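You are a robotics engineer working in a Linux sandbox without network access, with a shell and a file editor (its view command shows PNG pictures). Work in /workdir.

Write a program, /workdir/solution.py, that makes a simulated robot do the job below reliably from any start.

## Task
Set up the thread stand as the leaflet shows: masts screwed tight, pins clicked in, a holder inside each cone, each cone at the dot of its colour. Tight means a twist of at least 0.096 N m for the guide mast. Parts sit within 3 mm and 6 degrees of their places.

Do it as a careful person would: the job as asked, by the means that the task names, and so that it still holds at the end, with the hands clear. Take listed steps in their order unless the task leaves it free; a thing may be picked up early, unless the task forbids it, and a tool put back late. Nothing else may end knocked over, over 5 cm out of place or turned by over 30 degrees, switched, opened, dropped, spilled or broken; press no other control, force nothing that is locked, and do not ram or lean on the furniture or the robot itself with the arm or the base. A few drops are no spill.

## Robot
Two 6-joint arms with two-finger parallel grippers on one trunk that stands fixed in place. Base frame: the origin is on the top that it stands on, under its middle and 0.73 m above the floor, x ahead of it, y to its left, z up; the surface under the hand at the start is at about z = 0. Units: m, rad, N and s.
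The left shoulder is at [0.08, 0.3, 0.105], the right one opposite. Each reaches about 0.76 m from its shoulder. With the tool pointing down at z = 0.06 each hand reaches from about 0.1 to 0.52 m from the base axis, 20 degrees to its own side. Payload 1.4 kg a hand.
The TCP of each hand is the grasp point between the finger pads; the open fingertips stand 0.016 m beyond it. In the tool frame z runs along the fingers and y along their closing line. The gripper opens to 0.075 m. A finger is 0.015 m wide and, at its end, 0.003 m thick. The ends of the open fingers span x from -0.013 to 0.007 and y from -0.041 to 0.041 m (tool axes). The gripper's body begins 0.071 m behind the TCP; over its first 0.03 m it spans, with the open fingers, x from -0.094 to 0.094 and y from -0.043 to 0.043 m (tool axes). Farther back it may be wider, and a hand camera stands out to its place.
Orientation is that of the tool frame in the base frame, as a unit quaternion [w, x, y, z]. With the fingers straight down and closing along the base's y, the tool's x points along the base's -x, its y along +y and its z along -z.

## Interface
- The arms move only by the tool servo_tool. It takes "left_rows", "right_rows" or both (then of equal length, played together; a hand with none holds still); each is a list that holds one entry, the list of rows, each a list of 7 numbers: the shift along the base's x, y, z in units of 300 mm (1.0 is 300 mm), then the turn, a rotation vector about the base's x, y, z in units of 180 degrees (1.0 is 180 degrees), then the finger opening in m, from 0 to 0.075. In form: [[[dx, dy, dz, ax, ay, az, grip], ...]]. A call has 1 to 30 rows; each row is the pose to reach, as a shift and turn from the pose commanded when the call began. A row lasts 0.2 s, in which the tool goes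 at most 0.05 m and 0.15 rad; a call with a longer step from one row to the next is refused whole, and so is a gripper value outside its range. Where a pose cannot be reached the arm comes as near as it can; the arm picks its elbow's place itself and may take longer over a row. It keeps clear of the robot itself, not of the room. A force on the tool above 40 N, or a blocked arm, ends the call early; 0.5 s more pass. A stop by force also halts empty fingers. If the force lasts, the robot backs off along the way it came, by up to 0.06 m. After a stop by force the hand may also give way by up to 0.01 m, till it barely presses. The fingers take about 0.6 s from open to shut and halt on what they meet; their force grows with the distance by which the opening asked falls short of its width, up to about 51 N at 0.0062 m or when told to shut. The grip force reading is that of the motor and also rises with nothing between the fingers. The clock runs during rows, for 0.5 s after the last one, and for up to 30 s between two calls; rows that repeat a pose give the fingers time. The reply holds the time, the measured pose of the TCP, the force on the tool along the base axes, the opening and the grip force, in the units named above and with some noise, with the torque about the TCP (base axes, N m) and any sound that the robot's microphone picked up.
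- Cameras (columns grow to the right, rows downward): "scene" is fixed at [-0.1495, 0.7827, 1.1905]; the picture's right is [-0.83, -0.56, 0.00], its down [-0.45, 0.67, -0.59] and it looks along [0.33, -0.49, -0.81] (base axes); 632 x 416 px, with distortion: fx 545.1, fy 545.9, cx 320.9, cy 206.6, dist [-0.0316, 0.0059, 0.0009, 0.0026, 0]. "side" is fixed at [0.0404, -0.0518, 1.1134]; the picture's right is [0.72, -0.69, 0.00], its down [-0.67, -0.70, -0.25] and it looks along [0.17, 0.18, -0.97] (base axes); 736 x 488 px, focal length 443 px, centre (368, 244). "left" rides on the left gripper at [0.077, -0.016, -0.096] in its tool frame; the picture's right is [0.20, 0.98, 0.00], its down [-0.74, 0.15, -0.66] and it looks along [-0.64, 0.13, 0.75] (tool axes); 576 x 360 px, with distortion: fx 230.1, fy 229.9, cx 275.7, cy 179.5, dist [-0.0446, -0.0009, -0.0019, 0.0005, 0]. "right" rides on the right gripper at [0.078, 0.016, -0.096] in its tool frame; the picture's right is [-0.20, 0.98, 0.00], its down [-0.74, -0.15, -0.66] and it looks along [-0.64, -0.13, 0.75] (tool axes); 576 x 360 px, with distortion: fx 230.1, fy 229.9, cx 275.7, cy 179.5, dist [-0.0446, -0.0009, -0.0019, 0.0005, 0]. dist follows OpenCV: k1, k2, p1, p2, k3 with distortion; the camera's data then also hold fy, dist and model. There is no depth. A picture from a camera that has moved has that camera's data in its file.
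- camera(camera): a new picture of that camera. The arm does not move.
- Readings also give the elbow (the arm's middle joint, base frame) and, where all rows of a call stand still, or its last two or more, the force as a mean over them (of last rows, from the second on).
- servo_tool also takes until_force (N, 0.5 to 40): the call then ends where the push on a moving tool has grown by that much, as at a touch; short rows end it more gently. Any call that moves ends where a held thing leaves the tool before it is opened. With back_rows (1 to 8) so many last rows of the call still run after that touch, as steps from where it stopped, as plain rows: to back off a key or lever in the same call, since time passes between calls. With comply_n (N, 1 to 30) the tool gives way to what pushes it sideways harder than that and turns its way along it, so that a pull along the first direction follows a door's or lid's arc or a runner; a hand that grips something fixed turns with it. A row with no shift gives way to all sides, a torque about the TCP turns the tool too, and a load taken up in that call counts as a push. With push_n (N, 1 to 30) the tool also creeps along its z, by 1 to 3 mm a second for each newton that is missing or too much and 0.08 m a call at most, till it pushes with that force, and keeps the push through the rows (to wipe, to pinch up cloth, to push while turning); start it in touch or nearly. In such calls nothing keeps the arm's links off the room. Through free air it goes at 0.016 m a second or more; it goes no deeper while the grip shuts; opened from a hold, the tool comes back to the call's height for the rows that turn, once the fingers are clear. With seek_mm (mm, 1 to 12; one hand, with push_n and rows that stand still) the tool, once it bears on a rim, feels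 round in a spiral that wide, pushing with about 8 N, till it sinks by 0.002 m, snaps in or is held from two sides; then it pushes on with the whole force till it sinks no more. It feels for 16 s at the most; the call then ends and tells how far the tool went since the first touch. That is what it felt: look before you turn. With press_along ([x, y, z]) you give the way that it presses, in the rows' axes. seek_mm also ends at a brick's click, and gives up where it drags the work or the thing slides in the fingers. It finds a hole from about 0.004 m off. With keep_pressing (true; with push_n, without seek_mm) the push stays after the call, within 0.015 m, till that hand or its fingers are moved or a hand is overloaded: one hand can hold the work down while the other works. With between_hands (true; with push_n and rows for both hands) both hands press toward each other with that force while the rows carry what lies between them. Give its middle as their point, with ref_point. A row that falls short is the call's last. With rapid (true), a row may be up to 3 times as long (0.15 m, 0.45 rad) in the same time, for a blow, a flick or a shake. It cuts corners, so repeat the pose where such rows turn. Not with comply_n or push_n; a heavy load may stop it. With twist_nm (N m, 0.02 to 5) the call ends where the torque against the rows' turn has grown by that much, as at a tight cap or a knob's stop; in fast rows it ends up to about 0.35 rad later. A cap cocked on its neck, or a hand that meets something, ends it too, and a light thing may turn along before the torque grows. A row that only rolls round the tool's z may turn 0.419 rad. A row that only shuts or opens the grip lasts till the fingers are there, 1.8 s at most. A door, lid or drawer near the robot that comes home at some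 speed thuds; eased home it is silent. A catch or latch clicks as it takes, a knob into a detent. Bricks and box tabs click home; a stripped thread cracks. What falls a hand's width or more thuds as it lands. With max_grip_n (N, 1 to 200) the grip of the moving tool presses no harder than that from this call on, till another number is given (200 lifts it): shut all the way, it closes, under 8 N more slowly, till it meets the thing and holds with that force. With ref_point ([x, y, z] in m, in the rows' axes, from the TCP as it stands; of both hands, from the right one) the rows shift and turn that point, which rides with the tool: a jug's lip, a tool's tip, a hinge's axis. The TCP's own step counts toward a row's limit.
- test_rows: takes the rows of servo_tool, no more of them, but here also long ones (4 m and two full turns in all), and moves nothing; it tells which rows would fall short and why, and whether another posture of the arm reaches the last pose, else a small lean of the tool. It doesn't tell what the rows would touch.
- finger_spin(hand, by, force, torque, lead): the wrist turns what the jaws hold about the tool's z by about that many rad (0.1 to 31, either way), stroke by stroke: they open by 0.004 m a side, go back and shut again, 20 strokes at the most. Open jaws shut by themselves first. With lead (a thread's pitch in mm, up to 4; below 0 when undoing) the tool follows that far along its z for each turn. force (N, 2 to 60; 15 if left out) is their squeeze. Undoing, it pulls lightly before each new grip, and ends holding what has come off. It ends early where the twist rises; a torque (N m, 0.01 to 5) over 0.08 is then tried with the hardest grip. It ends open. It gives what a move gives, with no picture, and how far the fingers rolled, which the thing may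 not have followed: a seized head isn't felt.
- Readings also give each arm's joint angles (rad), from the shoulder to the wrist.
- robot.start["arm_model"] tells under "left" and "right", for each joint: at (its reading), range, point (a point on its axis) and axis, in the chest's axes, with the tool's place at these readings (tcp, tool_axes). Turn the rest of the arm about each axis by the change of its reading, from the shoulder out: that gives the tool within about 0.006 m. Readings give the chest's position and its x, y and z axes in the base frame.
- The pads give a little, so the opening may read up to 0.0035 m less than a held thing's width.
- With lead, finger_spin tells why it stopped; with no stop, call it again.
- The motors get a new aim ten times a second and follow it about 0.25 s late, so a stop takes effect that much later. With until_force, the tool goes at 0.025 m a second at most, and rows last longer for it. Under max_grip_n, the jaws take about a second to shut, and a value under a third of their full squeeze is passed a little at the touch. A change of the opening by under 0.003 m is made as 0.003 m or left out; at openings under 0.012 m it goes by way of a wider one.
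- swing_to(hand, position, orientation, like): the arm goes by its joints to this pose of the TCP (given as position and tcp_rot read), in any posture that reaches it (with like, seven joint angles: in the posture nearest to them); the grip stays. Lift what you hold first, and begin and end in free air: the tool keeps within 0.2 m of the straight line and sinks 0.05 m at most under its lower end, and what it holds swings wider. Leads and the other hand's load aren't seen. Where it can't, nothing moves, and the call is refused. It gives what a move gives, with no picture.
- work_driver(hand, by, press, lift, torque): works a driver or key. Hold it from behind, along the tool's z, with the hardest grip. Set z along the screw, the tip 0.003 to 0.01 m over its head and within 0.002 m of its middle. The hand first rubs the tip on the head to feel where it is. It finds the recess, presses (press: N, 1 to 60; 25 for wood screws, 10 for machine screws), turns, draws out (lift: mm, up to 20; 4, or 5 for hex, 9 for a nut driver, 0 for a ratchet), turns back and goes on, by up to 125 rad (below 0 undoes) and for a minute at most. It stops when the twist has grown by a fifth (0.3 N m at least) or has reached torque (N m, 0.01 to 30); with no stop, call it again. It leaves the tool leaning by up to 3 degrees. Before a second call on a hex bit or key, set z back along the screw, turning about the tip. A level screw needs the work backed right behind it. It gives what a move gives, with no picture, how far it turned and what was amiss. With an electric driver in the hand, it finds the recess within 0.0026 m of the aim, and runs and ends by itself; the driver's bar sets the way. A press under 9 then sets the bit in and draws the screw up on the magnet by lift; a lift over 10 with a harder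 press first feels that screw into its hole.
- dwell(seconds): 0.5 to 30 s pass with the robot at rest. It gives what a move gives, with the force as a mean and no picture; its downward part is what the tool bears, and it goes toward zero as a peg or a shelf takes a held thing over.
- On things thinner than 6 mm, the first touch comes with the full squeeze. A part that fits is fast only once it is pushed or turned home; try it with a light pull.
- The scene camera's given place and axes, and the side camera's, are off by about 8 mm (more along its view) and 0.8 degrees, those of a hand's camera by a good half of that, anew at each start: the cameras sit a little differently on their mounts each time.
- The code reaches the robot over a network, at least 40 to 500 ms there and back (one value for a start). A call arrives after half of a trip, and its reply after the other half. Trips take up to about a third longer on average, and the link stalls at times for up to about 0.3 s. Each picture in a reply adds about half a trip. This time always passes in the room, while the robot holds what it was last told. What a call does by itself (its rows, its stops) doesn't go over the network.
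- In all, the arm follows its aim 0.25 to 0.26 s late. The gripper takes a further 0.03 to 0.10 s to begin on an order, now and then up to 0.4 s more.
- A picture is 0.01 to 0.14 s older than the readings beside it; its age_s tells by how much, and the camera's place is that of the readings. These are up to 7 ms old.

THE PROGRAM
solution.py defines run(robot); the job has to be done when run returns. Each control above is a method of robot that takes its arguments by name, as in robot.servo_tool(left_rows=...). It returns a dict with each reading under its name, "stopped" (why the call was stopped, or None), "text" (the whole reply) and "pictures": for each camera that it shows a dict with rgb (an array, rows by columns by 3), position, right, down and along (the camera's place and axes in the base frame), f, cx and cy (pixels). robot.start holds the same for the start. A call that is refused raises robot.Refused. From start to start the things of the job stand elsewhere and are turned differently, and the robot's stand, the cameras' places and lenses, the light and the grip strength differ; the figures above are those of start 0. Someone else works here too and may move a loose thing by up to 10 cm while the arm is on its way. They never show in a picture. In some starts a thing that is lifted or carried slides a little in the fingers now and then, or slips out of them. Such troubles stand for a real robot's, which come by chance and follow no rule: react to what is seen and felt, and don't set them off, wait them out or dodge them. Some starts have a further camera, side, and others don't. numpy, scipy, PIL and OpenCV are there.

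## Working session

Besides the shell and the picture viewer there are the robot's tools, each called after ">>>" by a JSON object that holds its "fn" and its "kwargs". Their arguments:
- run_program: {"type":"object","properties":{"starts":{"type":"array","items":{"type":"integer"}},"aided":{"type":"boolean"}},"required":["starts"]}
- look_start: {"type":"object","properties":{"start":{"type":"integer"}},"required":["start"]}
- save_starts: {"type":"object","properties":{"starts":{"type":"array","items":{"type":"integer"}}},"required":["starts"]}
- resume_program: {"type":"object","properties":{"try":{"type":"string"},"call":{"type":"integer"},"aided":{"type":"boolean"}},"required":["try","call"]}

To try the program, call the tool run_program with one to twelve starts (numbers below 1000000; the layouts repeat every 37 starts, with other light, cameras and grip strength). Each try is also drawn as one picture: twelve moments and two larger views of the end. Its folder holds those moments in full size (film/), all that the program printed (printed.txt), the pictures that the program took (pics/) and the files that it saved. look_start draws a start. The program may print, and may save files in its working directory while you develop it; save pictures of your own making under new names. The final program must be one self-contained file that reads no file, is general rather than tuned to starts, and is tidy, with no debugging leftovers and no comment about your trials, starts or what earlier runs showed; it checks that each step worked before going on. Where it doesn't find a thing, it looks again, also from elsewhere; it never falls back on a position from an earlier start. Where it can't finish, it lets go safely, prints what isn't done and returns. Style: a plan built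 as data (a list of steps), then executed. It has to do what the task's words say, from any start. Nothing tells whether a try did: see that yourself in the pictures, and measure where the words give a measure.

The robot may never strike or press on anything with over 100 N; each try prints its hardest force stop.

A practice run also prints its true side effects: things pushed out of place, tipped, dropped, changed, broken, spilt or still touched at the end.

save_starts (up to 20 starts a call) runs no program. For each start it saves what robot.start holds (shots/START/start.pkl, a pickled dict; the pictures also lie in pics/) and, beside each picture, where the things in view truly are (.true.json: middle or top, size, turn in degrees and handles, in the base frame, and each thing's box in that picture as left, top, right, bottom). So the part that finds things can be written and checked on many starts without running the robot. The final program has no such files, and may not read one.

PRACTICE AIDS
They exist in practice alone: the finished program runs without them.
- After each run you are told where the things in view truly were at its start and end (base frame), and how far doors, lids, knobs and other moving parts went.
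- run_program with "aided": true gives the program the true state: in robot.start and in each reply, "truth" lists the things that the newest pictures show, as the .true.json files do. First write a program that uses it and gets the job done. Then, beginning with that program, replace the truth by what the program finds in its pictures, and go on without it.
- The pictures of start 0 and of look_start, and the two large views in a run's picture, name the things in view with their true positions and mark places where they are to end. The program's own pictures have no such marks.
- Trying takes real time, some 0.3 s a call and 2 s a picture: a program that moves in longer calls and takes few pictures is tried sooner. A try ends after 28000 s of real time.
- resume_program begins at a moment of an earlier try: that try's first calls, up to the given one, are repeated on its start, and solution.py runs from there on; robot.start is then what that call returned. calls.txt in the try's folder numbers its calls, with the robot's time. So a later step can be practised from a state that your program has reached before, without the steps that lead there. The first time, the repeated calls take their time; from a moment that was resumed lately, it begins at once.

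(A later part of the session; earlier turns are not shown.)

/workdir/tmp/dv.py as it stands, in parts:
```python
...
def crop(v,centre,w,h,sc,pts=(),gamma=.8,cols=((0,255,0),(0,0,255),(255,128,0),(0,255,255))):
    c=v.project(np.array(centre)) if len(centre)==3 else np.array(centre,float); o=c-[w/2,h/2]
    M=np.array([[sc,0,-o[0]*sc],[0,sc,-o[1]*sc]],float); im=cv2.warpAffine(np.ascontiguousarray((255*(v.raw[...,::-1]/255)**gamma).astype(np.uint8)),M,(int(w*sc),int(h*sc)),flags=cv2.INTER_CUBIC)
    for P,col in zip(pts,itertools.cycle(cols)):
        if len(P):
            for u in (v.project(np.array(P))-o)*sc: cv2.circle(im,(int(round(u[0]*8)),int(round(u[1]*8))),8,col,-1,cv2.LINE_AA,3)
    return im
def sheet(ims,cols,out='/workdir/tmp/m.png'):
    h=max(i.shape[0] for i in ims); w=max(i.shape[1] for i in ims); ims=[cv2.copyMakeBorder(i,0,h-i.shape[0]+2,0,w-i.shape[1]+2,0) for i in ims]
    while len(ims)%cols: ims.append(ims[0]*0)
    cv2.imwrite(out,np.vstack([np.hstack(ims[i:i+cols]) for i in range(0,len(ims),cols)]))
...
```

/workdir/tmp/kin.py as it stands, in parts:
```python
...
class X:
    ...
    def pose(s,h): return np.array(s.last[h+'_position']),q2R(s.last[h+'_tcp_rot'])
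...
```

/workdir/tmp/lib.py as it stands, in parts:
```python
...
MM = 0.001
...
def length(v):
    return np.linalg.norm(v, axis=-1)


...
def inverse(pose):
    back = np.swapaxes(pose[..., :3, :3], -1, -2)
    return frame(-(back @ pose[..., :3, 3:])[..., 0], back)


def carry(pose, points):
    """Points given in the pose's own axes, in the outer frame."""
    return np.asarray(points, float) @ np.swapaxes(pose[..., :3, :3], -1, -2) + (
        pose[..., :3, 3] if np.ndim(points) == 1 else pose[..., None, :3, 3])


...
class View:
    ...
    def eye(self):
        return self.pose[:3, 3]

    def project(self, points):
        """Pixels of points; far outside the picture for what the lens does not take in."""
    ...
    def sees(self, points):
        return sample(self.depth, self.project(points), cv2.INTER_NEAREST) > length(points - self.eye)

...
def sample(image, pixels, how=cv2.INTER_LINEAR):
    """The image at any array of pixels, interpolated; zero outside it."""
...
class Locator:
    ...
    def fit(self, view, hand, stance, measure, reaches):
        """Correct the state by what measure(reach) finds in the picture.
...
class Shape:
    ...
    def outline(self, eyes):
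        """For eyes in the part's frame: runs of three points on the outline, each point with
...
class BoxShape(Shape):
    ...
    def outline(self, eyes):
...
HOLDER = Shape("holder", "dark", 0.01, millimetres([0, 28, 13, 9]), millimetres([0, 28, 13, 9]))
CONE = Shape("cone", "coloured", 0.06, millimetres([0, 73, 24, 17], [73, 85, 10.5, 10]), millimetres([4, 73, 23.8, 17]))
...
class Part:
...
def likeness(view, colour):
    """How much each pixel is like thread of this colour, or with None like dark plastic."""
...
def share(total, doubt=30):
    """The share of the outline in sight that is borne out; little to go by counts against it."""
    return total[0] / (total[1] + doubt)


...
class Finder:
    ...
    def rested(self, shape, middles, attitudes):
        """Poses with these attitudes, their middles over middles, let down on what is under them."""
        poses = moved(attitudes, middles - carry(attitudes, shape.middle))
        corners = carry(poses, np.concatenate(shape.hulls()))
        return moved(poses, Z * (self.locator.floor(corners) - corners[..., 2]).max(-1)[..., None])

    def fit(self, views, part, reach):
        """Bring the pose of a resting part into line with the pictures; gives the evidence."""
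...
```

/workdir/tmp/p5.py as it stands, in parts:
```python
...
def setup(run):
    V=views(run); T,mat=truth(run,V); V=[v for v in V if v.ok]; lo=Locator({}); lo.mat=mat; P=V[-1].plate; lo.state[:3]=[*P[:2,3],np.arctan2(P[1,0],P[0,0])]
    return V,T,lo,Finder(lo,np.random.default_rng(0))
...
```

```bash
cd /workdir; cat src/g_arm.py src/i_look.py; cat build.sh tmp/dev.py tmp/e15.py tmp/p5.py tmp/dv.py tmp/lay.py tmp/dry.py
```

```text
# ---------------------------------------------------------------- moving an arm

FRICTION_LAG = np.array([5, 14, 13, 10, 9, 11]) * 1e-3
STIFFNESS = np.array([80, 80, 80, 10, 10, 5])
ROW_SHIFT, ROW_TURN = 0.045, 0.14


def blend(start, end, parts):
    """Poses at these parts of the straight way from start to end."""
    return nudge(start, twist(start, end) * np.asarray(parts)[:, None])


class Arm:
    """One arm, moved in terms of where its hand truly is."""

    def __init__(self, robot, hand, eyes):
        self.robot, self.hand, self.eyes, self.locator = robot, hand, eyes, eyes.locator
        self.stance = Stance(posture(hand, read_pose(robot.start, hand)), np.zeros(6))
        self.aim, self.aim_known = self.stance.q, False
        self.lag = FRICTION_LAG.copy()
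        self.grip, self.bias, self.load_at = OPEN, np.zeros(6), 0 * Z
        self.rest, self.held, self.in_hand = self.stance.q, None, None
        self.read(robot.start)

    @property
    def joints(self):
        return self.locator.true_joints(self.hand, self.stance)

    @property
    def tool(self):
        return self.tool_at(self.joints)

    def tool_at(self, joints):
        return self.locator.stand @ forward(self.hand, joints)

    def solve(self, tools):
        return posture(self.hand, inverse(self.locator.stand) @ tools)

    def counted(self, joints):
        """What the motors count in these postures."""
        return joints - self.locator.joint_error(self.hand, Stance(joints, np.zeros(6), self.stance.load))

    def room(self, joints):
        """How far postures are from the limits, both truly and as the motors count."""
        return np.minimum(joint_room(joints), joint_room(self.counted(joints)))

    def read(self, reply):
        self.reply = reply
        q = posture(self.hand, read_pose(reply, self.hand))
        pull = (self.aim - self.bias if self.aim_known else 2 * q - self.stance.q) - q
        self.stance.heading = np.where(abs(pull) > 0.003, np.sign(pull), self.stance.heading)
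        self.stance.q, self.stance.opening = q, reply[self.hand + "_grip_width"]
        if not self.aim_known:
            self.aim = q + self.bias + self.lag * self.stance.heading
        return reply

    def send(self, aims, grip=None, **options):
        """Command these joint angles as rows, as many calls as it takes."""
        self.grip = self.grip if grip is None else float(np.clip(grip, 0, OPEN))
        poses = [forward(self.hand, self.aim)]
        for pose in forward(self.hand, aims):
            step = twist(poses[-1], pose)
            count = int(max(length(step[:3]) / ROW_SHIFT, length(step[3:]) / ROW_TURN)) + 1
            poses.extend(blend(poses[-1], pose, np.arange(1, count + 1) / count))
        for first in range(0, len(poses) - 1, 30):
            part = np.array(poses[first + 1:first + 31])
            rows = np.c_[twist(poses[first], part) / ([0.3] * 3 + [np.pi] * 3), np.full(len(part), self.grip)]
            try:
                reply = self.robot.servo_tool(**{self.hand + "_rows": [rows.tolist()]}, **options)
            except self.robot.Refused as refusal:
                raise Trouble(f"the {self.hand} arm refused a move: {refusal}") from None
            self.aim = posture(self.hand, part[-1])
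            short = bool(reply["stopped"]) or "out of reach" in reply["text"]
            if short or {"push_n", "comply_n"} & set(options):
                self.aim_known = False
            self.read(reply)
            if short:
                break
        return self.reply

    def hold(self, rows, grip=None, **options):
        return self.send(np.tile(self.aim, (rows, 1)), grip, **options)

    def anchor(self):
        """Command the present pose outright, so that it is known what later rows start from."""
        if self.aim_known:
            return
        pose = forward(self.hand, self.aim)
        *xyz, w = Rotation.from_matrix(pose[:3, :3]).as_quat().tolist()
        try:
            reply = self.robot.swing_to(hand=self.hand, position=pose[:3, 3].tolist(), orientation=[w, *xyz],
                                        like=list(self.reply[self.hand + "_joint angles"]))
        except self.robot.Refused:
            return
        self.aim_known = not reply["stopped"]
        self.read(reply)

    def strain(self, joints, force, point):
        """How far the soft joints have to be led for a point of the hand to exert a force."""
        frames = self.locator.stand @ links(self.hand, joints)
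        levers = joint_twists(frames, carry(frames[..., 6, :, :], point))[..., :3, :]
        return (np.asarray(force, float)[..., None] * levers).sum(-2) / STIFFNESS

    def follow(self, path, rest=0, grip=None, force=0 * Z, point=0 * Z, **options):
        """Go through true postures, a row each, while point pushes with force.

        Each joint is led by the lag that friction gives it and by what the load bends it.
        """
        here, heading = self.joints, self.stance.heading
        lead, aims = np.clip(self.aim - self.bias - self.stance.q, -1.5 * self.lag, 1.5 * self.lag), []
        for joints in path:
            going = abs(joints - here) > 0.0015
            way = np.where(going, np.sign(joints - here), heading)
            lead = np.where(going, way * self.lag, lead)
            here, heading = np.where(going, joints, here), way
            stance = Stance(joints - self.locator.joint_error(self.hand, self.stance), heading, self.stance.load)
            aims.append(joints - self.locator.joint_error(self.hand, stance) + lead)
        bias = self.strain(path, Z * 9.81 * self.stance.load, self.load_at) + self.strain(path, force, point)
        aims = np.clip(aims + bias, LOWEST, HIGHEST)
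        start, self.bias = self.stance.q, bias[-1]
        reply = self.send(np.r_[aims, np.tile(aims[-1], (rest, 1))], grip, **options)
        if self.aim_known and not options and not np.any(force):
            behind = (self.aim - self.bias - self.stance.q) * heading
            telling = (abs(self.stance.q - start) > 0.02) & (behind > 0) & (behind < 3 * FRICTION_LAG)
            self.lag += 0.15 * telling * (behind - self.lag)
        return reply

    def glide(self, goal, pace=0.012, **options):
        """Take the hand straight to a pose, by pace metres a row."""
        step = twist(self.tool, goal)
        count = int(max(length(step[:3]) / pace, length(step[3:]) / 0.08)) + 1
        path = self.solve(blend(self.tool, goal, np.arange(1, count + 1) / count))
        if joint_room(path).min() < -0.1:
            raise Trouble(f"the {self.hand} hand cannot reach that far")
        return self.follow(path, **options)

    def miss(self, goal, point):
        """By how much a point of the hand is off its goal; a tilt counts as 3 cm a radian."""
        shift = (carry(self.tool, point) - carry(goal, point)) * [1, 1, 0.4]
        return np.hypot(length(shift), 0.03 * length(twist(self.tool, goal)[3:]))

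    def settle(self, goal, tolerance, point=np.zeros(3), tries=6):
        """Nudge the joints until a point of the hand is within tolerance of its place at goal."""
        for _ in range(tries):
            if self.miss(goal, point) < tolerance:
                break
            frames = self.locator.stand @ links(self.hand, self.joints)
            levers = joint_twists(frames, carry(frames[6], point)) * np.c_[[1, 1, 0.4, 0.03, 0.03, 0.03]]
            wanted = levers @ (self.solve(goal) - self.joints)
            options = []
            for chosen in itertools.product((0, 1), repeat=6):
                step = np.linalg.lstsq(np.r_[levers * chosen, 0.01 * np.eye(6)], np.r_[wanted, np.zeros(6)], rcond=None)[0]
                jerk = length(levers.T) * chosen * np.where(step * self.stance.heading > 0, 0.002, 0.003)
                if any(chosen):
                    options.append((length(levers @ step - wanted) ** 2 + jerk @ jerk, step.tolist()))
            step = np.array(min(options)[1])
            behind = (self.aim - self.bias - self.stance.q) * np.sign(step)
            lead = np.where(behind > 0.6 * self.lag, behind, self.lag) * np.sign(step)
            self.send([np.where(abs(step) > 1e-4, self.stance.q + self.bias + step + lead, self.aim)])
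        return self.miss(goal, point)


# ---------------------------------------------------------------- getting about and looking

FOLDED = np.array([0, -0.55, 1.95, 1.2, 0, 0])
TALLEST = 0.165


class Scout:
    """Takes the arms from place to place, and their cameras to where they see what is wanted."""

    def __init__(self, robot):
        self.robot = robot
        self.eyes = Eyes(robot.start)
        self.locator = self.eyes.locator
        self.arms = {hand: Arm(robot, hand, self.eyes) for hand in HANDS}
        self.world = World(self.locator, self.arms)
        self.chance = np.random.default_rng(0)
        self.views = []
        self.lid = TALLEST

    def room(self, arm):
        held = arm.held
        return Room(arm, self.world.obstacles(arm.hand, (held,)), arm.stance.opening, held and held.shape, arm.in_hand, self.lid)

    def travel(self, arm, joints, alone=True):
        """Take an arm to a posture; alone: the other arm gets out of the way first."""
        for other in self.arms.values():
            if alone and other is not arm:
                self.park(other)
        arm.anchor()
        reply = arm.follow(eased(self.room(arm).route(arm.joints, joints)))
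        if reply["stopped"] or abs(arm.joints - joints).max() > 0.12:
            raise Trouble(f"the {arm.hand} arm did not get through")

    def park(self, arm):
        if abs(arm.joints - arm.rest).max() > 0.15:
            self.travel(arm, arm.rest, alone=False)

    def choose_rest(self, arm):
        """Fold the arm and turn it outward as far as there is room."""
        postures = FOLDED + np.outer(np.linspace(1.4, 0, 8) * HANDS[arm.hand], np.eye(6)[0])
        gaps = Room(arm, self.world.obstacles(arm.hand), OPEN).clearance(postures)
        arm.rest = postures[np.argmax(np.minimum(gaps, 0.03))]

    def look(self, arm):
        view = View(self.robot.camera(camera=arm.hand)["pictures"][arm.hand])
        held = [carry(arm.in_hand, hull) for hull in arm.held.shape.hulls()] if arm.held else []
        spheres = rod_beads(self.world.rods(arm.hand, (arm.held,)))
        if self.eyes.take_in(view, arm.hand, arm.stance, spheres, held):
            self.views.append(view)
        return view

    def sight(self, arm, cameras, targets, distance):
        """How well each camera sees each target, a target being points that all have to show."""
        lens = self.eyes.lens(arm.hand, arm.stance.opening)
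        points = targets.reshape(-1, 3)
        local = carry(inverse(cameras), points)
        away = length(local)
        steep = (cameras[:, None, 2, 3] - points[:, 2]) / away
        quality = lens.sees(local) * np.clip(2.5 - 1.5 * away / distance, 0, 1) * np.clip(4 * steep - 1.2, 0, 1)
        return quality.reshape(len(cameras), *targets.shape[:2]).min(2)

    def vantage(self, arm, targets, weights, distance, earlier, lid=0.0):
        """The posture that shows most of the targets, away from earlier views, and its worth."""
        count, chance, mount = 8000, self.chance, self.locator.mount(arm.hand)
        middles = targets.mean(1)[chance.choice(len(targets), count, p=weights / weights.sum())]
        away = middles - arm_root(arm.hand)
        yaw, lean, roll = chance.uniform([-1.6, -0.5, -2], [1.6, 1.1, 2], (count, 3)).T
        tools = turn(2, np.arctan2(away[:, 1], away[:, 0]) + yaw) @ turn(1, -lean) @ turn(2, roll) @ turn(1, np.pi)
        rays = unit(chance.uniform([-0.7, -0.55, 1], [0.7, 0.05, 1], (count, 3))) * chance.uniform(0.7, 1.15, (count, 1))
        tools = moved(tools, middles - carry(tools, carry(mount, rays * distance)[:, None])[:, 0])
        postures = arm.solve(tools)
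        usable = np.flatnonzero(arm.room(postures) > 0.06)[:900]
        postures, cameras = postures[usable], tools[usable] @ mount
        worth = self.sight(arm, cameras, targets, distance) @ weights
        for view in earlier:
            worth *= 1 - 0.9 * np.exp(-(length(cameras[:, :3, 3] - view.eye) / (0.3 * distance)) ** 2)
        worth /= 1 + 0.6 * length((postures - arm.joints) * JOINT_SWEEP)
        room = Room(arm, self.world.obstacles(arm.hand, parked=True), arm.stance.opening, lid=max(lid, self.lid))
        order = np.argsort(-worth)
        for first in range(0, len(order), 48):
            batch = order[first:first + 48]
            for best in batch[room.clearance(postures[batch]) > 0.02][:1]:
                return postures[best], worth[best]
        return None, 0

    def tour(self, arms, targets, weights, distance, most, fading=0.3, lid=0.0):
        """Yield views of the targets; what has been seen counts less for the next one."""
        weights, views = np.array(weights, float), []
        for _ in range(most):
            offers = {arm: self.vantage(arm, targets, weights, distance, views, lid) for arm in arms}
            arm = max(offers, key=lambda arm: offers[arm][1])
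            if not offers[arm][1]:
                return
            try:
                self.travel(arm, offers[arm][0])
            except Trouble:
                continue
            views.append(self.look(arm))
            weights *= 1 - (1 - fading) * self.sight(arm, views[-1].pose[None], targets, distance)[0]
            yield views[-1]

    def get_bearings(self):
        """Find the plate and the mat with both hands, and learn how the arms err."""
        for arm in self.arms.values():
            arm.anchor()
            arm.glide(leaning_tool(arm.hand, arm.tool[:3, 3] + [-0.06, 0, 0.08], 0.35), 0.02)
            arm.rest = FOLDED
        for arm in self.arms.values():
            places = lattice(np.arange(0.16, 0.37, 0.04), span(0.3, 0.04), [PLATE_TOP])
            rows = places[:, None] + DOTS[::2, 1:2] * Y * 1.15
            if self.eyes.whites:
                rows = carry(self.locator.plate, DOTS)[:, None]
            for _ in self.tour([arm], rows, np.ones(len(rows)), 0.45, 16):
                if arm.hand in self.eyes.whites:
                    break
            else:
                raise Trouble(f"the {arm.hand} hand's camera does not find the base plate")
            spots = carry(self.locator.plate, lattice(span(0.06, 0.06), span(0.18, 0.045), [0]))[:, None]
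            list(self.tour([arm], spots, np.ones(len(spots)), 0.32, 4, fading=0.6))
        if self.locator.mat is None:
            raise Trouble("the mat is not found")
        self.locator.centre_mat(self.views)
        self.world.mat_known = True
        for arm in self.arms.values():
            self.choose_rest(arm)


#!/bin/bash
# usage: build.sh [extra dev file]
cd /workdir; cat src/[a-z]_*.py > tmp/lib.py; cat tmp/lib.py "$@" | sed -e :a -e '/^\n*$/{$d;N;ba' -e '}' > solution.py
import pickle,time,sys
np.set_printoptions(precision=1,suppress=True,linewidth=200)
rad=np.radians
import builtins
def log(*a):
    with open('log.txt','a') as f: builtins.print(*a,file=f)
NV=[0]
_look=Scout.look
def look(s,arm):
    t=time.process_time(); d=s.locator.doubt(arm.hand,arm.stance); n=len(s.views); v=_look(s,arm); lo=s.locator
    pickle.dump(dict(raw=v.raw.astype(np.uint8),depth=v.depth.astype(np.float16),focal=v.focal,centre=v.centre,dist=v.dist,pose=v.pose,tool=v.pose@inverse(lo.mount(arm.hand)),hand=arm.hand,plate=lo.plate,mat=lo.mat,white=s.eyes.whites.get(arm.hand),opening=arm.stance.opening,t=arm.reply['t'],ok=len(s.views)>n,dots=s.eyes.dot_colours,stance=dict(arm.stance.__dict__),parts=[(p.shape.name,p.pose,p.colour) for p in s.world.parts],held=arm.held and (arm.held.shape.name,arm.in_hand,arm.held.colour)),open(f'v{NV[0]:03d}.pkl','wb'))
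    log(f'  v{NV[0]} {arm.hand[0]} t{arm.reply["t"]:.0f} eye',np.round(v.eye*1000).astype(int),f'doubt {d*1000:.0f}>{lo.doubt(arm.hand,arm.stance)*1000:.1f} plate {v.plate_met}/{v.plate_seen} mat {v.mat_met}/{v.mat_seen}','' if len(s.views)>n else 'UNPOSED'); NV[0]+=1
    return v
Scout.look=look
def words(r): return [l for l in r['text'].split('\n') if l and not l.startswith(('t:','left_','right_','chest')) and 'joints allow' not in l and 'stops so far' not in l]
_read=Arm.read
def read(s,r):
    w=words(r) if r is not s.robot.start else 0
    if w or r['stopped']: log('    !',s.hand[0],r['t'],r['stopped'],w)
    return _read(s,r)
Arm.read=read
def run(robot):
    s=Scout(robot); s.get_bearings(); lo=s.locator; print('mat',lo.mat[:3,3]*1000,'plate',lo['plate']*1000)
    cells=carry(lo.mat,lattice(np.arange(-.4,.33,.04),span(.56,.04),[.015])); cells=cells[(length(cells[:,:2])>.06)&~within(lo.plate,PLATE_HALF,cells)]
    w=np.exp(-length(np.maximum(abs(carry(inverse(lo.mat),cells)[:,:2])-MAT_HALF,0))/.2)*~within(lo.mat@frame([.3,0,0]),np.array([.11,.24]),cells)+1e-6
    list(s.tour(s.arms.values(),cells[:,None],w,.32,10))
    lo.centre_mat(s.views); print('mat',lo.mat[:3,3]*1000,'plate',lo['plate']*1000,lo['stand']*1000,'cpu',time.process_time())
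from dv import *
def setup(run):
    V=views(run); T,mat=truth(run,V); V=[v for v in V if v.ok]; lo=Locator({}); lo.mat=mat; P=V[-1].plate; lo.state[:3]=[*P[:2,3],np.arctan2(P[1,0],P[0,0])]
    return V,T,lo,Finder(lo,np.random.default_rng(0))
if __name__=='__main__':
  for run in sys.argv[1:]:
    V,T,lo,F=setup(run); print(run)
    for sh,col,st in [(BAR,None,.005),(RACK,WOOD,.006),(HOLDER,None,.004)]+[(CONE,c,.008) for c in V[-1].dots]:
        t=time.time(); cells=carry(lo.mat,lattice(np.arange(-.43,.38,st),np.arange(-.65,.57,st),[-MAT_TOP]))
        if isinstance(sh,BoxShape): cells=cells[within(lo.mat,MAT_HALF,cells)]
        R=F.search(V,sh,col,cells,[]); print(' ',sh.name,'%.1fs'%(time.time()-t),end=': ')
        for p in R:
            tr=[(q,tl) for n,q,tl in T if n==sh.name.split()[-1]] or [(carry(lo.mat,np.array([.09,-.315,.006])),0)]; q,tl=min(tr,key=lambda x:length(x[0]-p.middle)); e=support(V,sh,col,p.pose[None])[:,0]
            print('%.2f/%.2f'%(p.score,share(e)),np.round((p.middle-q)*1000).astype(int),'t%d/%d'%(np.degrees(np.arccos(min(p.axis[2],1))),tl),end='; ')
        print()
import sys,pickle,glob,time; sys.path.insert(0,'/workdir/tmp')
from lib import *
np.set_printoptions(precision=1,suppress=True,linewidth=200)
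def load(f):
    d=pickle.load(open(f,'rb')); R=d['pose'][:3,:3]
    v=View(dict(rgb=d['raw'],f=d['focal'][0],fy=d['focal'][1],cx=d['centre'][0],cy=d['centre'][1],dist=d['dist'],position=d['pose'][:3,3],right=R[:,0],down=R[:,1],along=R[:,2]))
    if d['white'] is not None: v.balance(d['white'])
    for k in d:
        if k not in('raw','focal','centre','dist','pose'): setattr(v,k,d[k])
    if 'depth' in d: v.depth=d['depth'].astype(np.float32)
    else:
        for hull in hand_hulls(v.opening): v.hide_hull(carry(v.tool,hull),4)
    return v
def views(run): return [load(f) for f in sorted(glob.glob(f'/workdir/runs/{run}*/v*.pkl'))]
def crop(v,centre,w,h,sc,pts=(),gamma=.8,cols=((0,255,0),(0,0,255),(255,128,0),(0,255,255))):
    c=v.project(np.array(centre)) if len(centre)==3 else np.array(centre,float); o=c-[w/2,h/2]
    M=np.array([[sc,0,-o[0]*sc],[0,sc,-o[1]*sc]],float); im=cv2.warpAffine(np.ascontiguousarray((255*(v.raw[...,::-1]/255)**gamma).astype(np.uint8)),M,(int(w*sc),int(h*sc)),flags=cv2.INTER_CUBIC)
    for P,col in zip(pts,itertools.cycle(cols)):
        if len(P):
            for u in (v.project(np.array(P))-o)*sc: cv2.circle(im,(int(round(u[0]*8)),int(round(u[1]*8))),8,col,-1,cv2.LINE_AA,3)
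    return im
def sheet(ims,cols,out='/workdir/tmp/m.png'):
    h=max(i.shape[0] for i in ims); w=max(i.shape[1] for i in ims); ims=[cv2.copyMakeBorder(i,0,h-i.shape[0]+2,0,w-i.shape[1]+2,0) for i in ims]
    while len(ims)%cols: ims.append(ims[0]*0)
    cv2.imwrite(out,np.vstack([np.hstack(ims[i:i+cols]) for i in range(0,len(ims),cols)]))
def rings(T,rz,n=24): return carry(T,np.concatenate([circle(n)*r+Z*z for r,z in rz]))
import lay,re
def truth(run,V=None):
    """true things in the run's world frame: name, centre, tilt, yaw"""
    V=V or views(run); s=int(re.search(r'start(\d+)',glob.glob(f'/workdir/runs/{run}*')[0])[1]); L=lay.layout(s%37); v=V[-1]; b=L['bar'][0]; p=L['plate']
    M=level_pose(*b['centre'][:2],np.radians(b['yaw']+90),.009)@frame([-.06,0,0])
    k=carry(inverse(v.mat),v.plate[:3,3])-carry(inverse(M),np.array(p['centre'])); mat=v.mat@frame(np.r_[np.round(k[:2]/.05)*.05,0]); T=mat@inverse(M)
    out=[(n[:-1],carry(T,np.array(t['centre'])),t['tilt']) for n in('holders','cones') for t in L[n]]
    out+=[('mast',carry(mat,np.array([.125,y,.075])),0) for y in(-.07,.07)]+[('pin',carry(mat,np.array([.09,-.225-.045*k,.034])),0) for k in range(5)]+[('bar',carry(mat,np.array([.06,0,.012])),0)]
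    return out,mat
import json,glob,numpy as np
def layout(s):
    out={}
    for f in sorted(glob.glob(f'/workdir/shots/{s}/pics/*.true.json')):
        for t in json.load(open(f))['things']: out[(t['name'],tuple(t['centre']))]=t
    g=lambda n:[t for (k,_),t in out.items() if k==n]
    return dict(plate=g('thread stand base')[0],bar=g('thread guide bar'),holders=g('cone holder'),cones=g('thread cone'),pins=g('spool pin'))
if __name__=='__main__':
    for s in range(37):
        L=layout(s); p=L['plate']; b=L['bar'][0]
        f=lambda t:'%d,%d'%(t['centre'][0]*1000,t['centre'][1]*1000)+('/%d'%t['tilt'] if t['tilt'] else '')
        odd=[t for t in L['holders'] if t['tilt'] or t['foot_top_z'][0]<.005]; oc=[t for t in L['cones'] if t['tilt'] or t['foot_top_z'][0]<.005]
        print(s,'P',f(p),int(p['yaw']),'B',f(b),int(b['yaw']),len(L['holders']),len(L['cones']),'H',*map(f,odd),'C',*map(f,oc))
# kinematic dry run of solution.py on true layouts: python3 dry.py start...
import sys,os,pickle,runpy,numpy as np,time
sys.path.insert(0,'/workdir/tmp'); import lay
from scipy.spatial.transform import Rotation
os.makedirs('/tmp/dry',exist_ok=True); os.chdir('/tmp/dry')
G=runpy.run_path('/workdir/solution.py'); G=G['run'].__globals__
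class R:
    class Refused(Exception): pass
    def __init__(s,n):
        s.st=pickle.load(open(f'/workdir/shots/{n}/start.pkl','rb')); s.T={h:G['read_pose'](s.st,h) for h in('left','right')}; s.g={h:.075 for h in s.T}; s.t=0; s.n=0; s.start=s.reply()
    def reply(s):
        r=dict(s.st,stopped=None,text='t:',t=s.t); s.n+=1
        for h,T in s.T.items():
            x=Rotation.from_matrix(T[:3,:3]).as_quat(); r[h+'_position']=T[:3,3].tolist(); r[h+'_tcp_rot']=[x[3],*x[:3]]; r[h+'_grip_width']=s.g[h]
        return r
    def servo_tool(s,**k):
        for h in s.T:
            if h+'_rows' in k: r=np.array(k[h+'_rows'][0]); s.T[h]=G['nudge'](s.T[h],r[-1,:6]*([.3]*3+[np.pi]*3)); s.g[h]=r[-1,6]; s.t+=.2*len(r)+.7
        return s.reply()
    def swing_to(s,hand,position,orientation,like): return s.reply()
    def dwell(s,**k): return s.reply()
    def camera(s,camera): return dict(pictures=s.st['pictures'])
def take_in(s,view,hand,stance,*a):
    lo=s.locator; p=L['plate']; b=L['bar'][0]; lo.state[lo.at['plate']]=[*p['centre'][:2],np.radians(p['yaw']+90)]
    lo.mat=G['level_pose'](*b['centre'][:2],np.radians(b['yaw']+90),.009)@G['frame']([-.06,0,0]); s.whites[hand]=np.ones(3)
    view.pose=lo.camera(hand,stance); view.plate_seen=view.plate_met=view.mat_seen=view.mat_met=0; return True
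G['Eyes'].take_in=take_in; G['Locator'].centre_mat=lambda *a:0; G['FRICTION_LAG']*=1e-3
for n in sys.argv[1:]:
    L=lay.layout(int(n)); t=time.time(); r=R(int(n)); G['run'](r); print('start',n,'calls',r.n,'t',round(r.t),'cpu',round(time.time()-t))
```

```bash
cd /workdir; cat tmp/exp_head.py; ls runs; python3 tmp/lay.py
```

```text
import pickle,time
np.set_printoptions(precision=1,suppress=True,linewidth=200)
rad=np.radians
class Exp:
    def __init__(s,robot,load=None):
        s.robot=robot; st=robot.start
        if load:
            d=pickle.load(open(load,'rb')); s.eyes=Eyes(d['mounts']); s.eyes.locator.__dict__.update(d['loc']); s.eyes.hues=d['hues']; s.eyes.whites=d['whites']; s.d=d
        else: s.eyes=Eyes({h:inverse(read_pose(st,h))@View(st['pictures'][h]).pose for h in HANDS}); s.d={}
        s.lo=s.eyes.locator; s.arm={h:Arm(robot,h,s.eyes) for h in HANDS}
        if load:
            for h,a in s.arm.items():
                a.__dict__.update(d['arm'][h]); a.stance=Stance(**d['stance'][h])
    def save(s,name,**kw):
        s.d.update(kw); s.d.update(mounts=s.lo.mounts,loc=s.lo.__dict__,hues=s.eyes.hues,whites=s.eyes.whites,arm={h:{k:getattr(a,k) for k in('aim','aim_known','lag','grip','bias','load_at')} for h,a in s.arm.items()},stance={h:a.stance.__dict__ for h,a in s.arm.items()})
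        pickle.dump(s.d,open(name,'wb')); print('saved',name,'t',max(a.reply['t'] for a in s.arm.values()))
    def go(s,h,T,**kw):
        a=s.arm[h]; q=a.solve(T); q0=a.joints
        if a.room(q)<0: print('UNREACHABLE',h,T[:3,3]*1000,q*57.3); return
        n=int(max(abs(q-q0).max()/.07,length(T[:3,3]-a.tool[:3,3])/.03))+2; f=np.linspace(0,1,n+1)[1:]
        r=a.follow(q0+(q-q0)*(f*f*(3-2*f)*.5+f*.5)[:,None],**kw); s.rep(h,None); return r
    def rep(s,h,tag):
        a=s.arm[h]; r=a.reply; extra=[l for l in r['text'].split('\n') if not l.startswith(('t:','left_','right_','chest')) and 'joints allow' not in l]
        if tag or extra or r['stopped']: print(tag,'t',r['t'],'p',a.tool[:3,3]*1000,'F',r[h+'_ft_force'],'M',r[h+'_moment'],'g',r[h+'_grip_width'],r[h+'_grasp_force'],r['stopped'],extra)
    def calib(s):
        for h,a in s.arm.items():
            a.anchor(); p=a.tool[:3,3]+[-.05,0,.07]; a.glide(leaning_tool(h,p,.3),.02)
        for h in ('right','left'):
            sg=HANDS[h]; a=s.arm[h]
            for p,l,y in (([.32,.04*sg+.03,.2],.42,.7),([.3,.0*sg+.05,.2],.4,1.2),([.31,.06*sg+.04,.2],.35,.2),([.33,.02*sg+.04,.19],.4,-.3),([.28,.07*sg+.04,.17],.2,.9),([.29,.04*sg+.04,.1],.1,.8)):
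                s.go(h,leaning_tool(h,np.array(p),l,y*sg)); v=a.look(); print(h,v.plate_met,v.plate_seen,v.mat_met,v.mat_seen)
            a.glide(moved(a.tool,Z*.05)); s.go(h,leaning_tool(h,np.array([.33,.3*sg,.2]),.35))
        print(s.lo['plate']*1000,s.lo.mat[:3,3]*1000,s.lo['stand']*1000)
    def P(s,x,y,z): return moved(s.lo.plate,0)[:3,:3]@[x,y,0]+np.r_[s.lo.plate[:2,3],z]
    def grasp(s,h,pts,place=None,leans=(0,5,10,15,20,25,30,35,40),yaws=range(-40,41,10),m=.03):
        for l in leans:
            for y in sorted(yaws,key=abs):
                away=pts[0]-arm_root(h); R=turn(2,np.arctan2(away[1],away[0])+rad(y))@turn(1,-rad(l))@turn(1,np.pi)
                if s.arm[h].room(s.arm[h].solve(moved(R,np.array(pts)))).min()>m: return l,y,R
    def truth(s,v=None,names=None):
        r=s.robot.camera(camera='side')
        for t in r.get('truth',{}).get('things',[]) if isinstance(r.get('truth'),dict) else r.get('truth',[]):
            if names and any(n in t['name'] for n in names): print('  T',t['name'],t['centre'],t.get('tilt'),t.get('yaw'),t.get('foot_top_z'))
VIEWS=[]
_look=Arm.look
def look(s,*a,**k):
    v=_look(s,*a,**k); lo=s.locator
    pickle.dump(dict(raw=v.raw.astype(np.uint8),focal=v.focal,centre=v.centre,dist=v.dist,pose=v.pose,tool=v.pose@inverse(lo.mount(s.hand)),hand=s.hand,plate=lo.plate,mat=lo.mat,white=s.eyes.whites.get(s.hand),opening=s.stance.opening,t=s.reply['t']),open(f'v{len(VIEWS):03d}.pkl','wb')); VIEWS.append(1); return v
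Arm.look=look
def world12(x):
    x.w=w=World(x.lo,x.arm); P=x.lo.plate
    x.M=M=P@frame([.06,0,-.018])
    d=carry(inverse(x.lo.mat),M[:3,3]); k=np.round(d[:2]/.05)*.05; print('mat shift',d*1000); x.lo.mat=x.lo.mat@frame(np.r_[k,0])
    T=x.lo.mat@inverse(level_pose(.35,.04,0,.009))
    x.masts=[Part(MAST,x.lo.mat@frame([.125,y,0])) for y in(-.07,.07)]
    x.pins=[Part(PIN,x.lo.mat@frame([.09,-.225-.045*k,0])) for k in range(5)]
    x.holders=[Part(HOLDER,T@frame(p)) for p in ([.117,-.201,0],[.226,-.25,.009],[.133,-.389,0],[.322,-.217,.009],[.308,-.31,.009])]
    x.cones=[Part(CONE,T@frame([*p,.009])) for p in ([.396,.262],[.291,.422],[.269,.325],[.417,.428],[.35,.355])]
    x.bar=Part(BAR,x.lo.mat@axis_frame([.06,0,.012],Y))
    w.parts=x.masts+x.pins+x.holders+x.cones+[x.bar]
def travel(x,h,q,held=None,inh=None,without=(),**kw):
    a=x.arm[h]; a.anchor(); room=Room(a,x.w.obstacles(h,(held,)+tuple(without)),a.stance.opening,held.shape if held else None,inh)
    t=time.process_time(); r=room.route(a.joints,q); a.follow(eased(r),**kw); x.rep(h,None)
def vantage(x,h,target,dist,way,n=3000,held=None,inh=None):
    a=x.arm[h]; rng=np.random.default_rng(1); away=target-arm_root(h)
    R=turn(2,np.arctan2(away[1],away[0])+rng.uniform(-1.5,1.5,n))@turn(1,-rng.uniform(-.3,.9,n))@turn(2,rng.uniform(-2,2,n))@turn(1,np.pi)
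    ray=unit(np.c_[rng.uniform(-.75,.75,n),rng.uniform(-.5,.05,n),np.ones(n)])*dist*rng.uniform(.9,1.1,(n,1))
    loc=carry(x.lo.mount(h),ray); T=moved(R,target-(R[:,:3,:3]@loc[...,None])[...,0]); q=a.solve(T); ok=a.room(q)>.05; T,q=T[ok],q[ok]
    C=T@x.lo.mount(h); cost=angle_between(C[:,:3,3]-target,np.array(way,float))+.25*length((q-a.joints)*JOINT_SWEEP)+.5*(1+C[:,2,2])
    o=np.argsort(cost)[:200]; c=Room(a,x.w.obstacles(h,(held,)),a.stance.opening,held.shape if held else None,inh).clearance(q[o]); o=o[c>.018]
    if len(o): return q[o[0]]
PAD=np.array([-.0025,0,.004])
def grip_pose(s,lean,spin): return turn(2,spin)@frame(np.multiply.outer(s,Z))@turn(1,np.pi-lean)@frame(-PAD)
def options(x,h,P,G,lift,opening,without=(),back=.04):
    a=x.arm[h]; T=P@G; Q=a.solve(np.stack([T,moved(T,Z*lift),T@frame(-Z*back)],1)); room=a.room(Q.reshape(-1,6)).reshape(-1,3).min(1); ok=room>.04
    c=np.full(len(T),-1.); c[ok]=Room(a,x.w.obstacles(h,without),opening).clearance(Q[ok].reshape(-1,6)).reshape(-1,3).min(1)
    return np.where(c>.003,np.minimum(room,.25)+np.minimum(c,.008)*10,-1)
def choose(x,h,part,goal,heights,leans,lift1,lift2,opening,sweep=None):
    spins=np.arange(36)*rad(10); L=lattice(heights,rad(np.array(leans)),spins); G=grip_pose(*L.T)
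    A=options(x,h,part.pose,G,lift1,opening).reshape(-1,36); B=options(x,h,goal,G,lift2,opening,(part,)).reshape(-1,36)
    if sweep: B=np.min([np.roll(B,k,1) for k in range(sweep+1)],0)
    sc=np.minimum(A.max(1),B.max(1))-.3*abs(L[::36,1]); sc[np.minimum(A.max(1),B.max(1))<0]=-9; i=sc.argmax(); G=G.reshape(-1,36,4,4)
    print('grasp s',L[i*36,0]*1000,'lean',L[i*36,1]*57.3,A[i].max(),B[i].max(),'spins ok',np.flatnonzero(B[i]>0)*10)
    return G[i,A[i].argmax()],G[i,B[i].argmax()]
def pick(x,h,part,G,opening,lift,grip=0.,**kw):
    a=x.arm[h]; T=part.pose@G; a.hold(1,opening); travel(x,h,a.solve(T@frame(-Z*.04))); a.look(); T=part.pose@G
    a.glide(T); a.look(); print('miss',a.settle(T,.001)*1000); a.look(); print('miss',a.settle(T,.001)*1000); inh=inverse(a.tool)@part.pose; a.hold(2,grip,**kw); x.rep(h,'shut')
    d=carry(inh,Z*G[2,3]); print('in hand',d*1000,inh[:3,2]*1000); inh=nudge(inh,np.r_[0,0,0,np.cross(inh[:3,2],-Y*inh[1,2])]); inh[1,3]=0; x.held=[carry(inh,box_corners([-1,-1,0],[1,1,1])*[part.shape.frusta[0,2]+.002,part.shape.frusta[0,2]+.002,part.shape.height])]
    a.look(x.held); a.glide(moved(a.tool,Z*lift),.008); x.rep(h,'lift'); a.look(x.held); return inh
def landing(a,point,target,up=Z):
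    """levers of the joints on where the point lands when the shoulder alone lowers it, and the miss"""
    F=a.locator.stand@links(a.hand,a.joints); tip=carry(F[6],point); J=joint_twists(F,tip); drop=J[:3,1]/-(J[:3,1]@up)
    flat=np.eye(3)+np.outer(drop,up); return J,flat,flat@(target-tip),(tip-target)@up
def aim_at(a,point,target,axis,tol=.0004,hover=.003,tries=14,verbose=False):
    for n in range(tries):
        J,flat,miss,height=landing(a,point,target); ax=a.tool[:3,:3]@axis; tilt=np.cross(ax,Z)
        if verbose: print('  aim',miss[:2]*1000,round(height*1000,1),tilt*57.3)
        if length(miss)<tol and height>.0008 and length(tilt)<.025: break
        levers=np.r_[flat@J[:3],.15*J[2:3],.015*J[3:5]]; wanted=np.r_[miss,.15*(hover-height),.015*tilt[:2]]
        opts=[]
        for chosen in itertools.product((0,1),repeat=6):
            if not any(chosen): continue
            step=np.linalg.lstsq(np.r_[levers*chosen,.008*np.eye(6)],np.r_[wanted,np.zeros(6)],rcond=None)[0]
            jerk=length(levers.T)*chosen*np.where(step*a.stance.heading>0,.0012,.002)
            low=max(0,.0015-height-J[2]@step)
            opts.append((length(levers@step-wanted)**2+jerk@jerk+(.008*length(step))**2+low**2,step.tolist()))
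        step=np.array(min(opts)[1]); behind=(a.aim-a.stance.q)*np.sign(step); lead=np.where(behind>.6*a.lag,behind,a.lag)*np.sign(step); q0=a.stance.q
        a.send([np.where(abs(step)>1e-4,a.stance.q+step+lead,a.aim)])
        if verbose: print('     want',step*1000,'got',(a.stance.q-q0)*1000,'behind',(a.aim-a.stance.q)*1000)
    return n,length(miss)*1000
def drop(a,point,depth,rows=4):
    F=a.locator.stand@links(a.hand,a.joints); J=joint_twists(F,carry(F[6],point)); d=depth/-J[2,1]; s=np.sign(d)
    aims=np.tile(a.aim,(rows,1)); aims[:,1]=a.stance.q[1]+s*a.lag[1]+d*np.arange(1,rows+1)/rows; a.send(aims)
LOG=[]
_read=Arm.read
def read(s,r):
    out=_read(s,r); h=s.hand; LOG.append(dict(h=h,t=r['t'],aim=np.array(s.aim),q=s.stance.q.copy(),**{k:np.array(r[h+'_'+k]) for k in('position','tcp_rot','elbow','joint angles','ft_force','moment','grip_width')})); return out
Arm.read=read
def dump(): pickle.dump(LOG,open('log.pkl','wb'))
def words(r): return [l for l in r['text'].split('\n') if l and not l.startswith(('t:','left_','right_','chest')) and 'joints allow' not in l]
def peck(x,h,inh,goal,mouth,capture=.0011,most=30,depth=.005,sunk=.0025):
    a=x.arm[h]; f=inh[:3,3]; P=lambda: inverse(goal())@a.tool@inh; T=lambda o,z: goal()@frame(np.r_[o,z])@inverse(inh)
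    grid=lattice(span(.005,.00025),span(.005,.00025)); odds=(1+(length(grid)/.0012)**2)**-2.5; bias=np.zeros(3)
    a.glide(T([0,0],mouth+.005),.004); bias-=P()[:3,3]-[0,0,mouth+.005]; print(' hover',P()[:3,3]*1000); a.look(x.held)
    for k in range(most):
        o=grid[cv2.GaussianBlur(odds.reshape(41,41),(0,0),3).argmax()]
        a.glide(T(o+bias[:2],mouth+.010+bias[2]),.008); a.glide(T(o+bias[:2],mouth-depth+bias[2]),.004); p=P()
        print(' peck',k,o*1000,p[:3,3]*1000,p[:2,2]*57.3,a.reply[h+'_ft_force'][2],words(a.reply))
        if p[2,3]<mouth-sunk: return True
        bias[:2]-=.5*(p[:2,3]-o); odds*=1-.9/(1+(length(grid-p[:2,3])/capture)**6)
def prep(x,h,inh,goal,tag):
    a=x.arm[h]; p=inverse(goal())@a.tool@inh; r=a.reply; print(tag,p[:3,3]*1000,p[:2,2]*57.3,r[h+'_ft_force'],r['stopped'],words(r)); return p
003_start12
004_start12
004_start13
004_start49
005_start12
006_start12
006_start13
007_start12
008_start12
009_start12
010_start12
011_start12
012_start12
013_start12
014_start12
015_start12
016_start12
017_start12
018_start12
019_start12
020_start12
021_start12
022_start12
023_start12
024_start12
025_start12
026_start12
027_start0
027_start19
027_start3
027_start8
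028_start0
028_start19
028_start8
0 P 240,40 -90 B 360,40 -90 5 5 H 121,-381/24 C 530,403/95
1 P 242,136 -90 B 362,136 -90 5 5 H 6,-77 C 539,524/95
2 P 290,90 -90 B 410,90 -90 5 5 H 140,-121 68,-164 172,-336/25 C
3 P 290,-210 -90 B 410,-210 -90 5 5 H 52,-423 46,-525 C
4 P 290,-110 -90 B 410,-110 -90 5 5 H 140,-406 74,-507 C
5 P 290,90 -90 B 410,90 -90 5 5 H 138,-167 5,-190 C 568,486/95
6 P 290,40 -90 B 410,40 -90 5 5 H 126,-219 C 121,461/95
7 P 290,90 -90 B 410,90 -90 5 5 H 81,-162 C 583,477/95
8 P 258,257 92 B 410,190 -90 5 5 H 91,-111 C 408,696/95
9 P 201,67 -89 B 358,85 -90 5 5 H 104,-190/96 C 112,458/15
10 P 290,-110 -90 B 410,-110 -90 5 5 H 110,-458 C
11 P 288,-111 -91 B 408,-113 -91 5 5 H 36,-463 C
12 P 290,40 -90 B 410,40 -90 5 5 H 117,-201 133,-389 C
13 P 290,90 -90 B 410,90 -90 5 5 H 104,-131 C
14 P 290,-210 -90 B 410,-210 -90 5 5 H 157,-488 63,-611 C
15 P 280,19 -88 B 400,23 -88 5 5 H 156,-229/96 C 190,512/95
16 P 290,90 -90 B 410,90 -90 5 5 H 120,-138 C 584,457/95
17 P 240,90 -90 B 360,90 -90 5 5 H 105,-150 C
18 P 240,140 -90 B 360,140 -90 5 5 H 74,-71 C
19 P 240,140 -90 B 360,140 -90 5 5 H 42,-102 -36,-134 C 190,642/95
20 P 293,72 96 B 410,90 -90 5 5 H 140,-270 C
21 P 254,-12 85 B 405,-27 -92 5 5 H C
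22 P 290,-110 -90 B 410,-110 -90 5 5 H 154,-390 50,-445 C 457,393/95
23 P 242,81 -91 B 362,79 -91 5 5 H 24,-148 C 366,589/95
24 P 290,-110 -90 B 410,-110 -90 5 5 H 78,-449 C 119,119
25 P 290,140 -90 B 410,140 -90 5 5 H 169,-124 C
26 P 244,130 90 B 410,140 -90 5 5 H C 577,406/95
27 P 285,78 -90 B 405,78 -90 5 5 H 108,-187 C
28 P 298,79 -90 B 418,79 -90 5 5 H 56,-135 133,-155 170,-323/96 C
29 P 290,-110 -90 B 410,-110 -90 5 5 H 107,-403 C
30 P 290,-110 -90 B 410,-110 -90 5 5 H 158,-351/96 50,-497 C 255,401/95
31 P 241,29 -89 B 360,32 -89 5 5 H C 524,331/95
32 P 292,91 -90 B 412,91 -90 5 5 H 120,-151 C 121,511/95
33 P 290,90 -90 B 410,90 -90 5 5 H 84,-147 C 215,594/95
34 P 253,-106 67 B 410,-110 -90 5 5 H 154,-346 62,-467 C
35 P 298,82 -100 B 410,90 -90 5 5 H 100,-127 C 230,600/95
36 P 266,52 -74 B 410,90 -90 5 5 H C 142,459
```

View /workdir/start0/pics/000_scene.png

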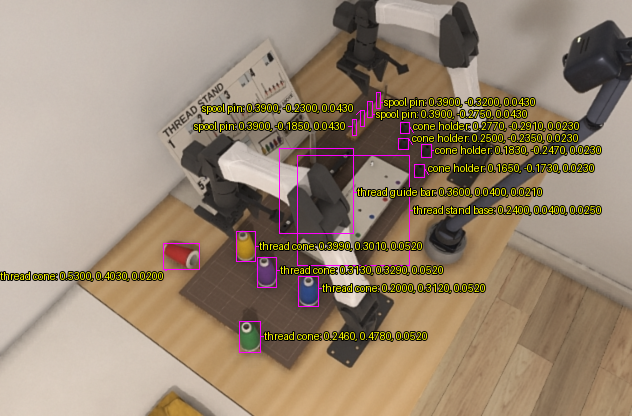

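```bash
cd /workdir; ./build.sh tmp/dev.py tmp/e15.py; cat > tmp/p6.py <<'E'
from p5 import *
for run in sys.argv[1:]:
    V,T,lo,F=setup(run); print(run,len(V),'white',V[-1].white,V[0].white)
    ims=[]
    for n,q,tl in T:
        if n not in('holder','cone'): continue
        sh=HOLDER if n=='holder' else CONE
        cols=[None] if n=='holder' else V[-1].dots
        seen=[v for v in V if v.sees(q[None])[0] and length(q-v.eye)<.5]
        L=np.array([[sample(likeness(v,c),v.project(q[None]))[0] for v in seen] for c in cols]); i=L.sum(1).argmax() if seen else 0; col=cols[i]
        p=Part(sh,F.rested(sh,q[None],np.eye(4)[None])[0],col); tot=F.fit(V,p,3*MM) if tl<30 else np.zeros(3)
        print(n,(q*1000).astype(int),int(tl),'like',np.round(L[i]*9).astype(int),'d',[int(length(q-v.eye)*100) for v in seen],'sh %.2f'%share(tot),tot.astype(int),(p.middle-q)*1000)
E
cd tmp; python3 p6.py 028_start0 028_start8 028_start19
```

```text
028_start0 20 white [195.4 178.6 160. ] [195.4 178.6 160. ]
holder [ 177 -174   23] 0 like [9 9 9 1 9 9] d [33, 30, 33, 28, 38, 34] sh 0.61 [208 309 665] [0.8 0.2 0. ]
holder [ 194 -248   23] 0 like [9 9 9] d [32, 43, 35] sh 0.60 [147 216 585] [ 0.5 -0.3  0. ]
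holder [ 130 -381   18] 24 like [9 9] d [43, 33] sh 0.30 [ 42 113 161] [-1.2  0.2 -4. ]
holder [ 261 -237   23] 0 like [9 9 9 9 9 9 8] d [49, 44, 38, 37, 34, 37, 33] sh 0.65 [208 291 576] [ 0.4 -0.2  0. ]
holder [ 287 -293   23] 0 like [9 9 9 9] d [49, 42, 38, 34] sh 0.54 [124 200 503] [ 0.1 -0.3  0. ]
cone [417 296  52] 0 like [9 9 9 0] d [45, 43, 37, 30] sh 0.56 [ 293  489 1181] [ 0.8  0.9 -0.5]
cone [266 475  52] 0 like [9 9 9] d [45, 31, 34] sh 0.26 [100 359 730] [0.  5.9 1.8]
cone [218 310  52] 0 like [3 9 9 9 0 9 9] d [49, 35, 33, 40, 28, 42, 39] sh 0.33 [ 290  840 1197] [ 0.4  1.2 -0.5]
cone [549 397  20] 95 like [9 9 9] d [35, 46, 35] sh 0.00 [0 0 0] [ 0.   0.  22.5]
cone [331 325  52] 0 like [9 9 9 9 0 9 9 9] d [41, 48, 39, 38, 26, 30, 49, 33] sh 0.42 [ 347  803 1280] [ 1.   1.6 -0.5]
028_start8 19 white [217.3 198.  175.9] [217.3 198.  175.9]
holder [  85 -112   14] 0 like [9 9 3] d [40, 42, 33] sh 0.24 [ 45 158 288] [-1.7 -0.3  0. ]
holder [ 234 -127   23] 0 like [9 9 9] d [46, 29, 45] sh 0.62 [147 206 588] [ 0.7 -1.   0. ]
holder [ 191 -225   23] 0 like [9 6 9] d [32, 33, 39] sh 0.55 [117 182 304] [0.9 0.4 0. ]
holder [308 -69  23] 0 like [9 9 9 9 9 8] d [38, 46, 34, 30, 35, 30] sh 0.68 [281 383 588] [-0.3 -0.   0. ]
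holder [ 307 -198   23] 0 like [9 9 6 9] d [46, 33, 32, 30] sh 0.59 [151 226 349] [0.5 0.8 0. ]
cone [457 406  52] 0 like [9 9 9 9 9 9 0 9] d [47, 46, 43, 47, 35, 43, 27, 44] sh 0.53 [ 450  815 1014] [ 0.9  1.  -0.5]
cone [238 572  52] 0 like [9 9] d [49, 33] sh 0.37 [110 267 627] [ 3.2  4.9 -0.5]
cone [274 490  52] 0 like [9 9 9 9 9] d [42, 32, 31, 32, 30] sh 0.40 [ 277  670 1095] [-0.6  0.9 -0.5]
cone [412 691  20] 95 like [9] d [48] sh 0.00 [0 0 0] [ 0.   0.  22.5]
cone [356 542  52] 0 like [9 9 9] d [39, 35, 36] sh 0.51 [205 375 718] [ 3.1  1.6 -0.5]
028_start19 20 white [207.  188.7 166. ] [207.  188.7 166. ]
holder [ 47 -99  14] 0 like [7 7 9] d [42, 34, 38] sh 0.14 [ 29 176 398] [-0.1  2.1  0. ]
holder [ 170 -166   23] 0 like [2 9 9 9 9 9] d [48, 48, 49, 39, 35, 45] sh 0.39 [132 313 678] [ 0.4 -0.8  0. ]
holder [ -30 -131   14] 0 like [0] d [32] sh 0.14 [ 12  57 165] [-1.6  0.1  0. ]
holder [ 283 -116   23] 0 like [9 9 9 9 9 9 9 9] d [47, 39, 43, 32, 39, 30, 33, 48] sh 0.40 [189 443 711] [ 0.6 -0.8  0. ]
holder [ 273 -198   23] 0 like [9 9 9] d [44, 44, 31] sh 0.45 [ 89 170 544] [ 0.8 -1.8  0. ]
cone [362 414  52] 0 like [9 9 9 9 9 9] d [45, 48, 31, 49, 32, 31] sh 0.63 [ 487  739 1186] [ 1.4  1.6 -0.5]
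cone [195 644  20] 95 like [9] d [37] sh 0.00 [0 0 0] [ 0.   0.  22.5]
cone [218 422  52] 0 like [0 9] d [26, 32] sh 0.42 [ 133  285 1024] [-0.3  0.8 -0.5]
cone [453 531  52] 0 like [9 9] d [38, 37] sh 0.65 [177 245 470] [1.1 1.4 0.3]
cone [338 507  52] 0 like [9 9 9 9] d [31, 42, 39, 37] sh 0.42 [179 401 839] [ 3.   3.  -0.5]
```

```bash
cd /workdir/tmp; cat > p7.py <<'E'
from p5 import *
run=sys.argv[1]; V,T,lo,F=setup(run); ims=[]
for n,q,tl in [T[int(i)] for i in sys.argv[2:]]:
    sh=HOLDER if n=='holder' else CONE
    cols=[None] if n=='holder' else V[-1].dots
    seen=sorted([v for v in V if v.sees(q[None])[0] and length(q-v.eye)<.5],key=lambda v:length(q-v.eye))[:3]
    L=np.array([[sample(likeness(v,c),v.project(q[None]))[0] for v in seen] for c in cols]); col=cols[L.sum(1).argmax()]
    p=Part(sh,F.rested(sh,q[None],np.eye(4)[None])[0],col); w=44 if n=='holder' else 88
    for v in (seen+seen*2)[:3]:
        P=carry(p.pose,sh.outline(carry(inverse(p.pose[None]),v.eye))[0][0])
        ims.append(crop(v,q,w,w,176/w,[P])); raw=v.raw; v.raw=np.dstack([likeness(v,col)*255]*2+[(v.depth<.6)*150.]); ims.append(crop(v,q,w,w,176/w,[P])); v.raw=raw
sheet(ims,6)
E
python3 p7.py 028_start19 0 2 3 6+0 2>/dev/null || python3 p7.py 028_start19 0 2 3 7 9
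```

```text
(no output)
```

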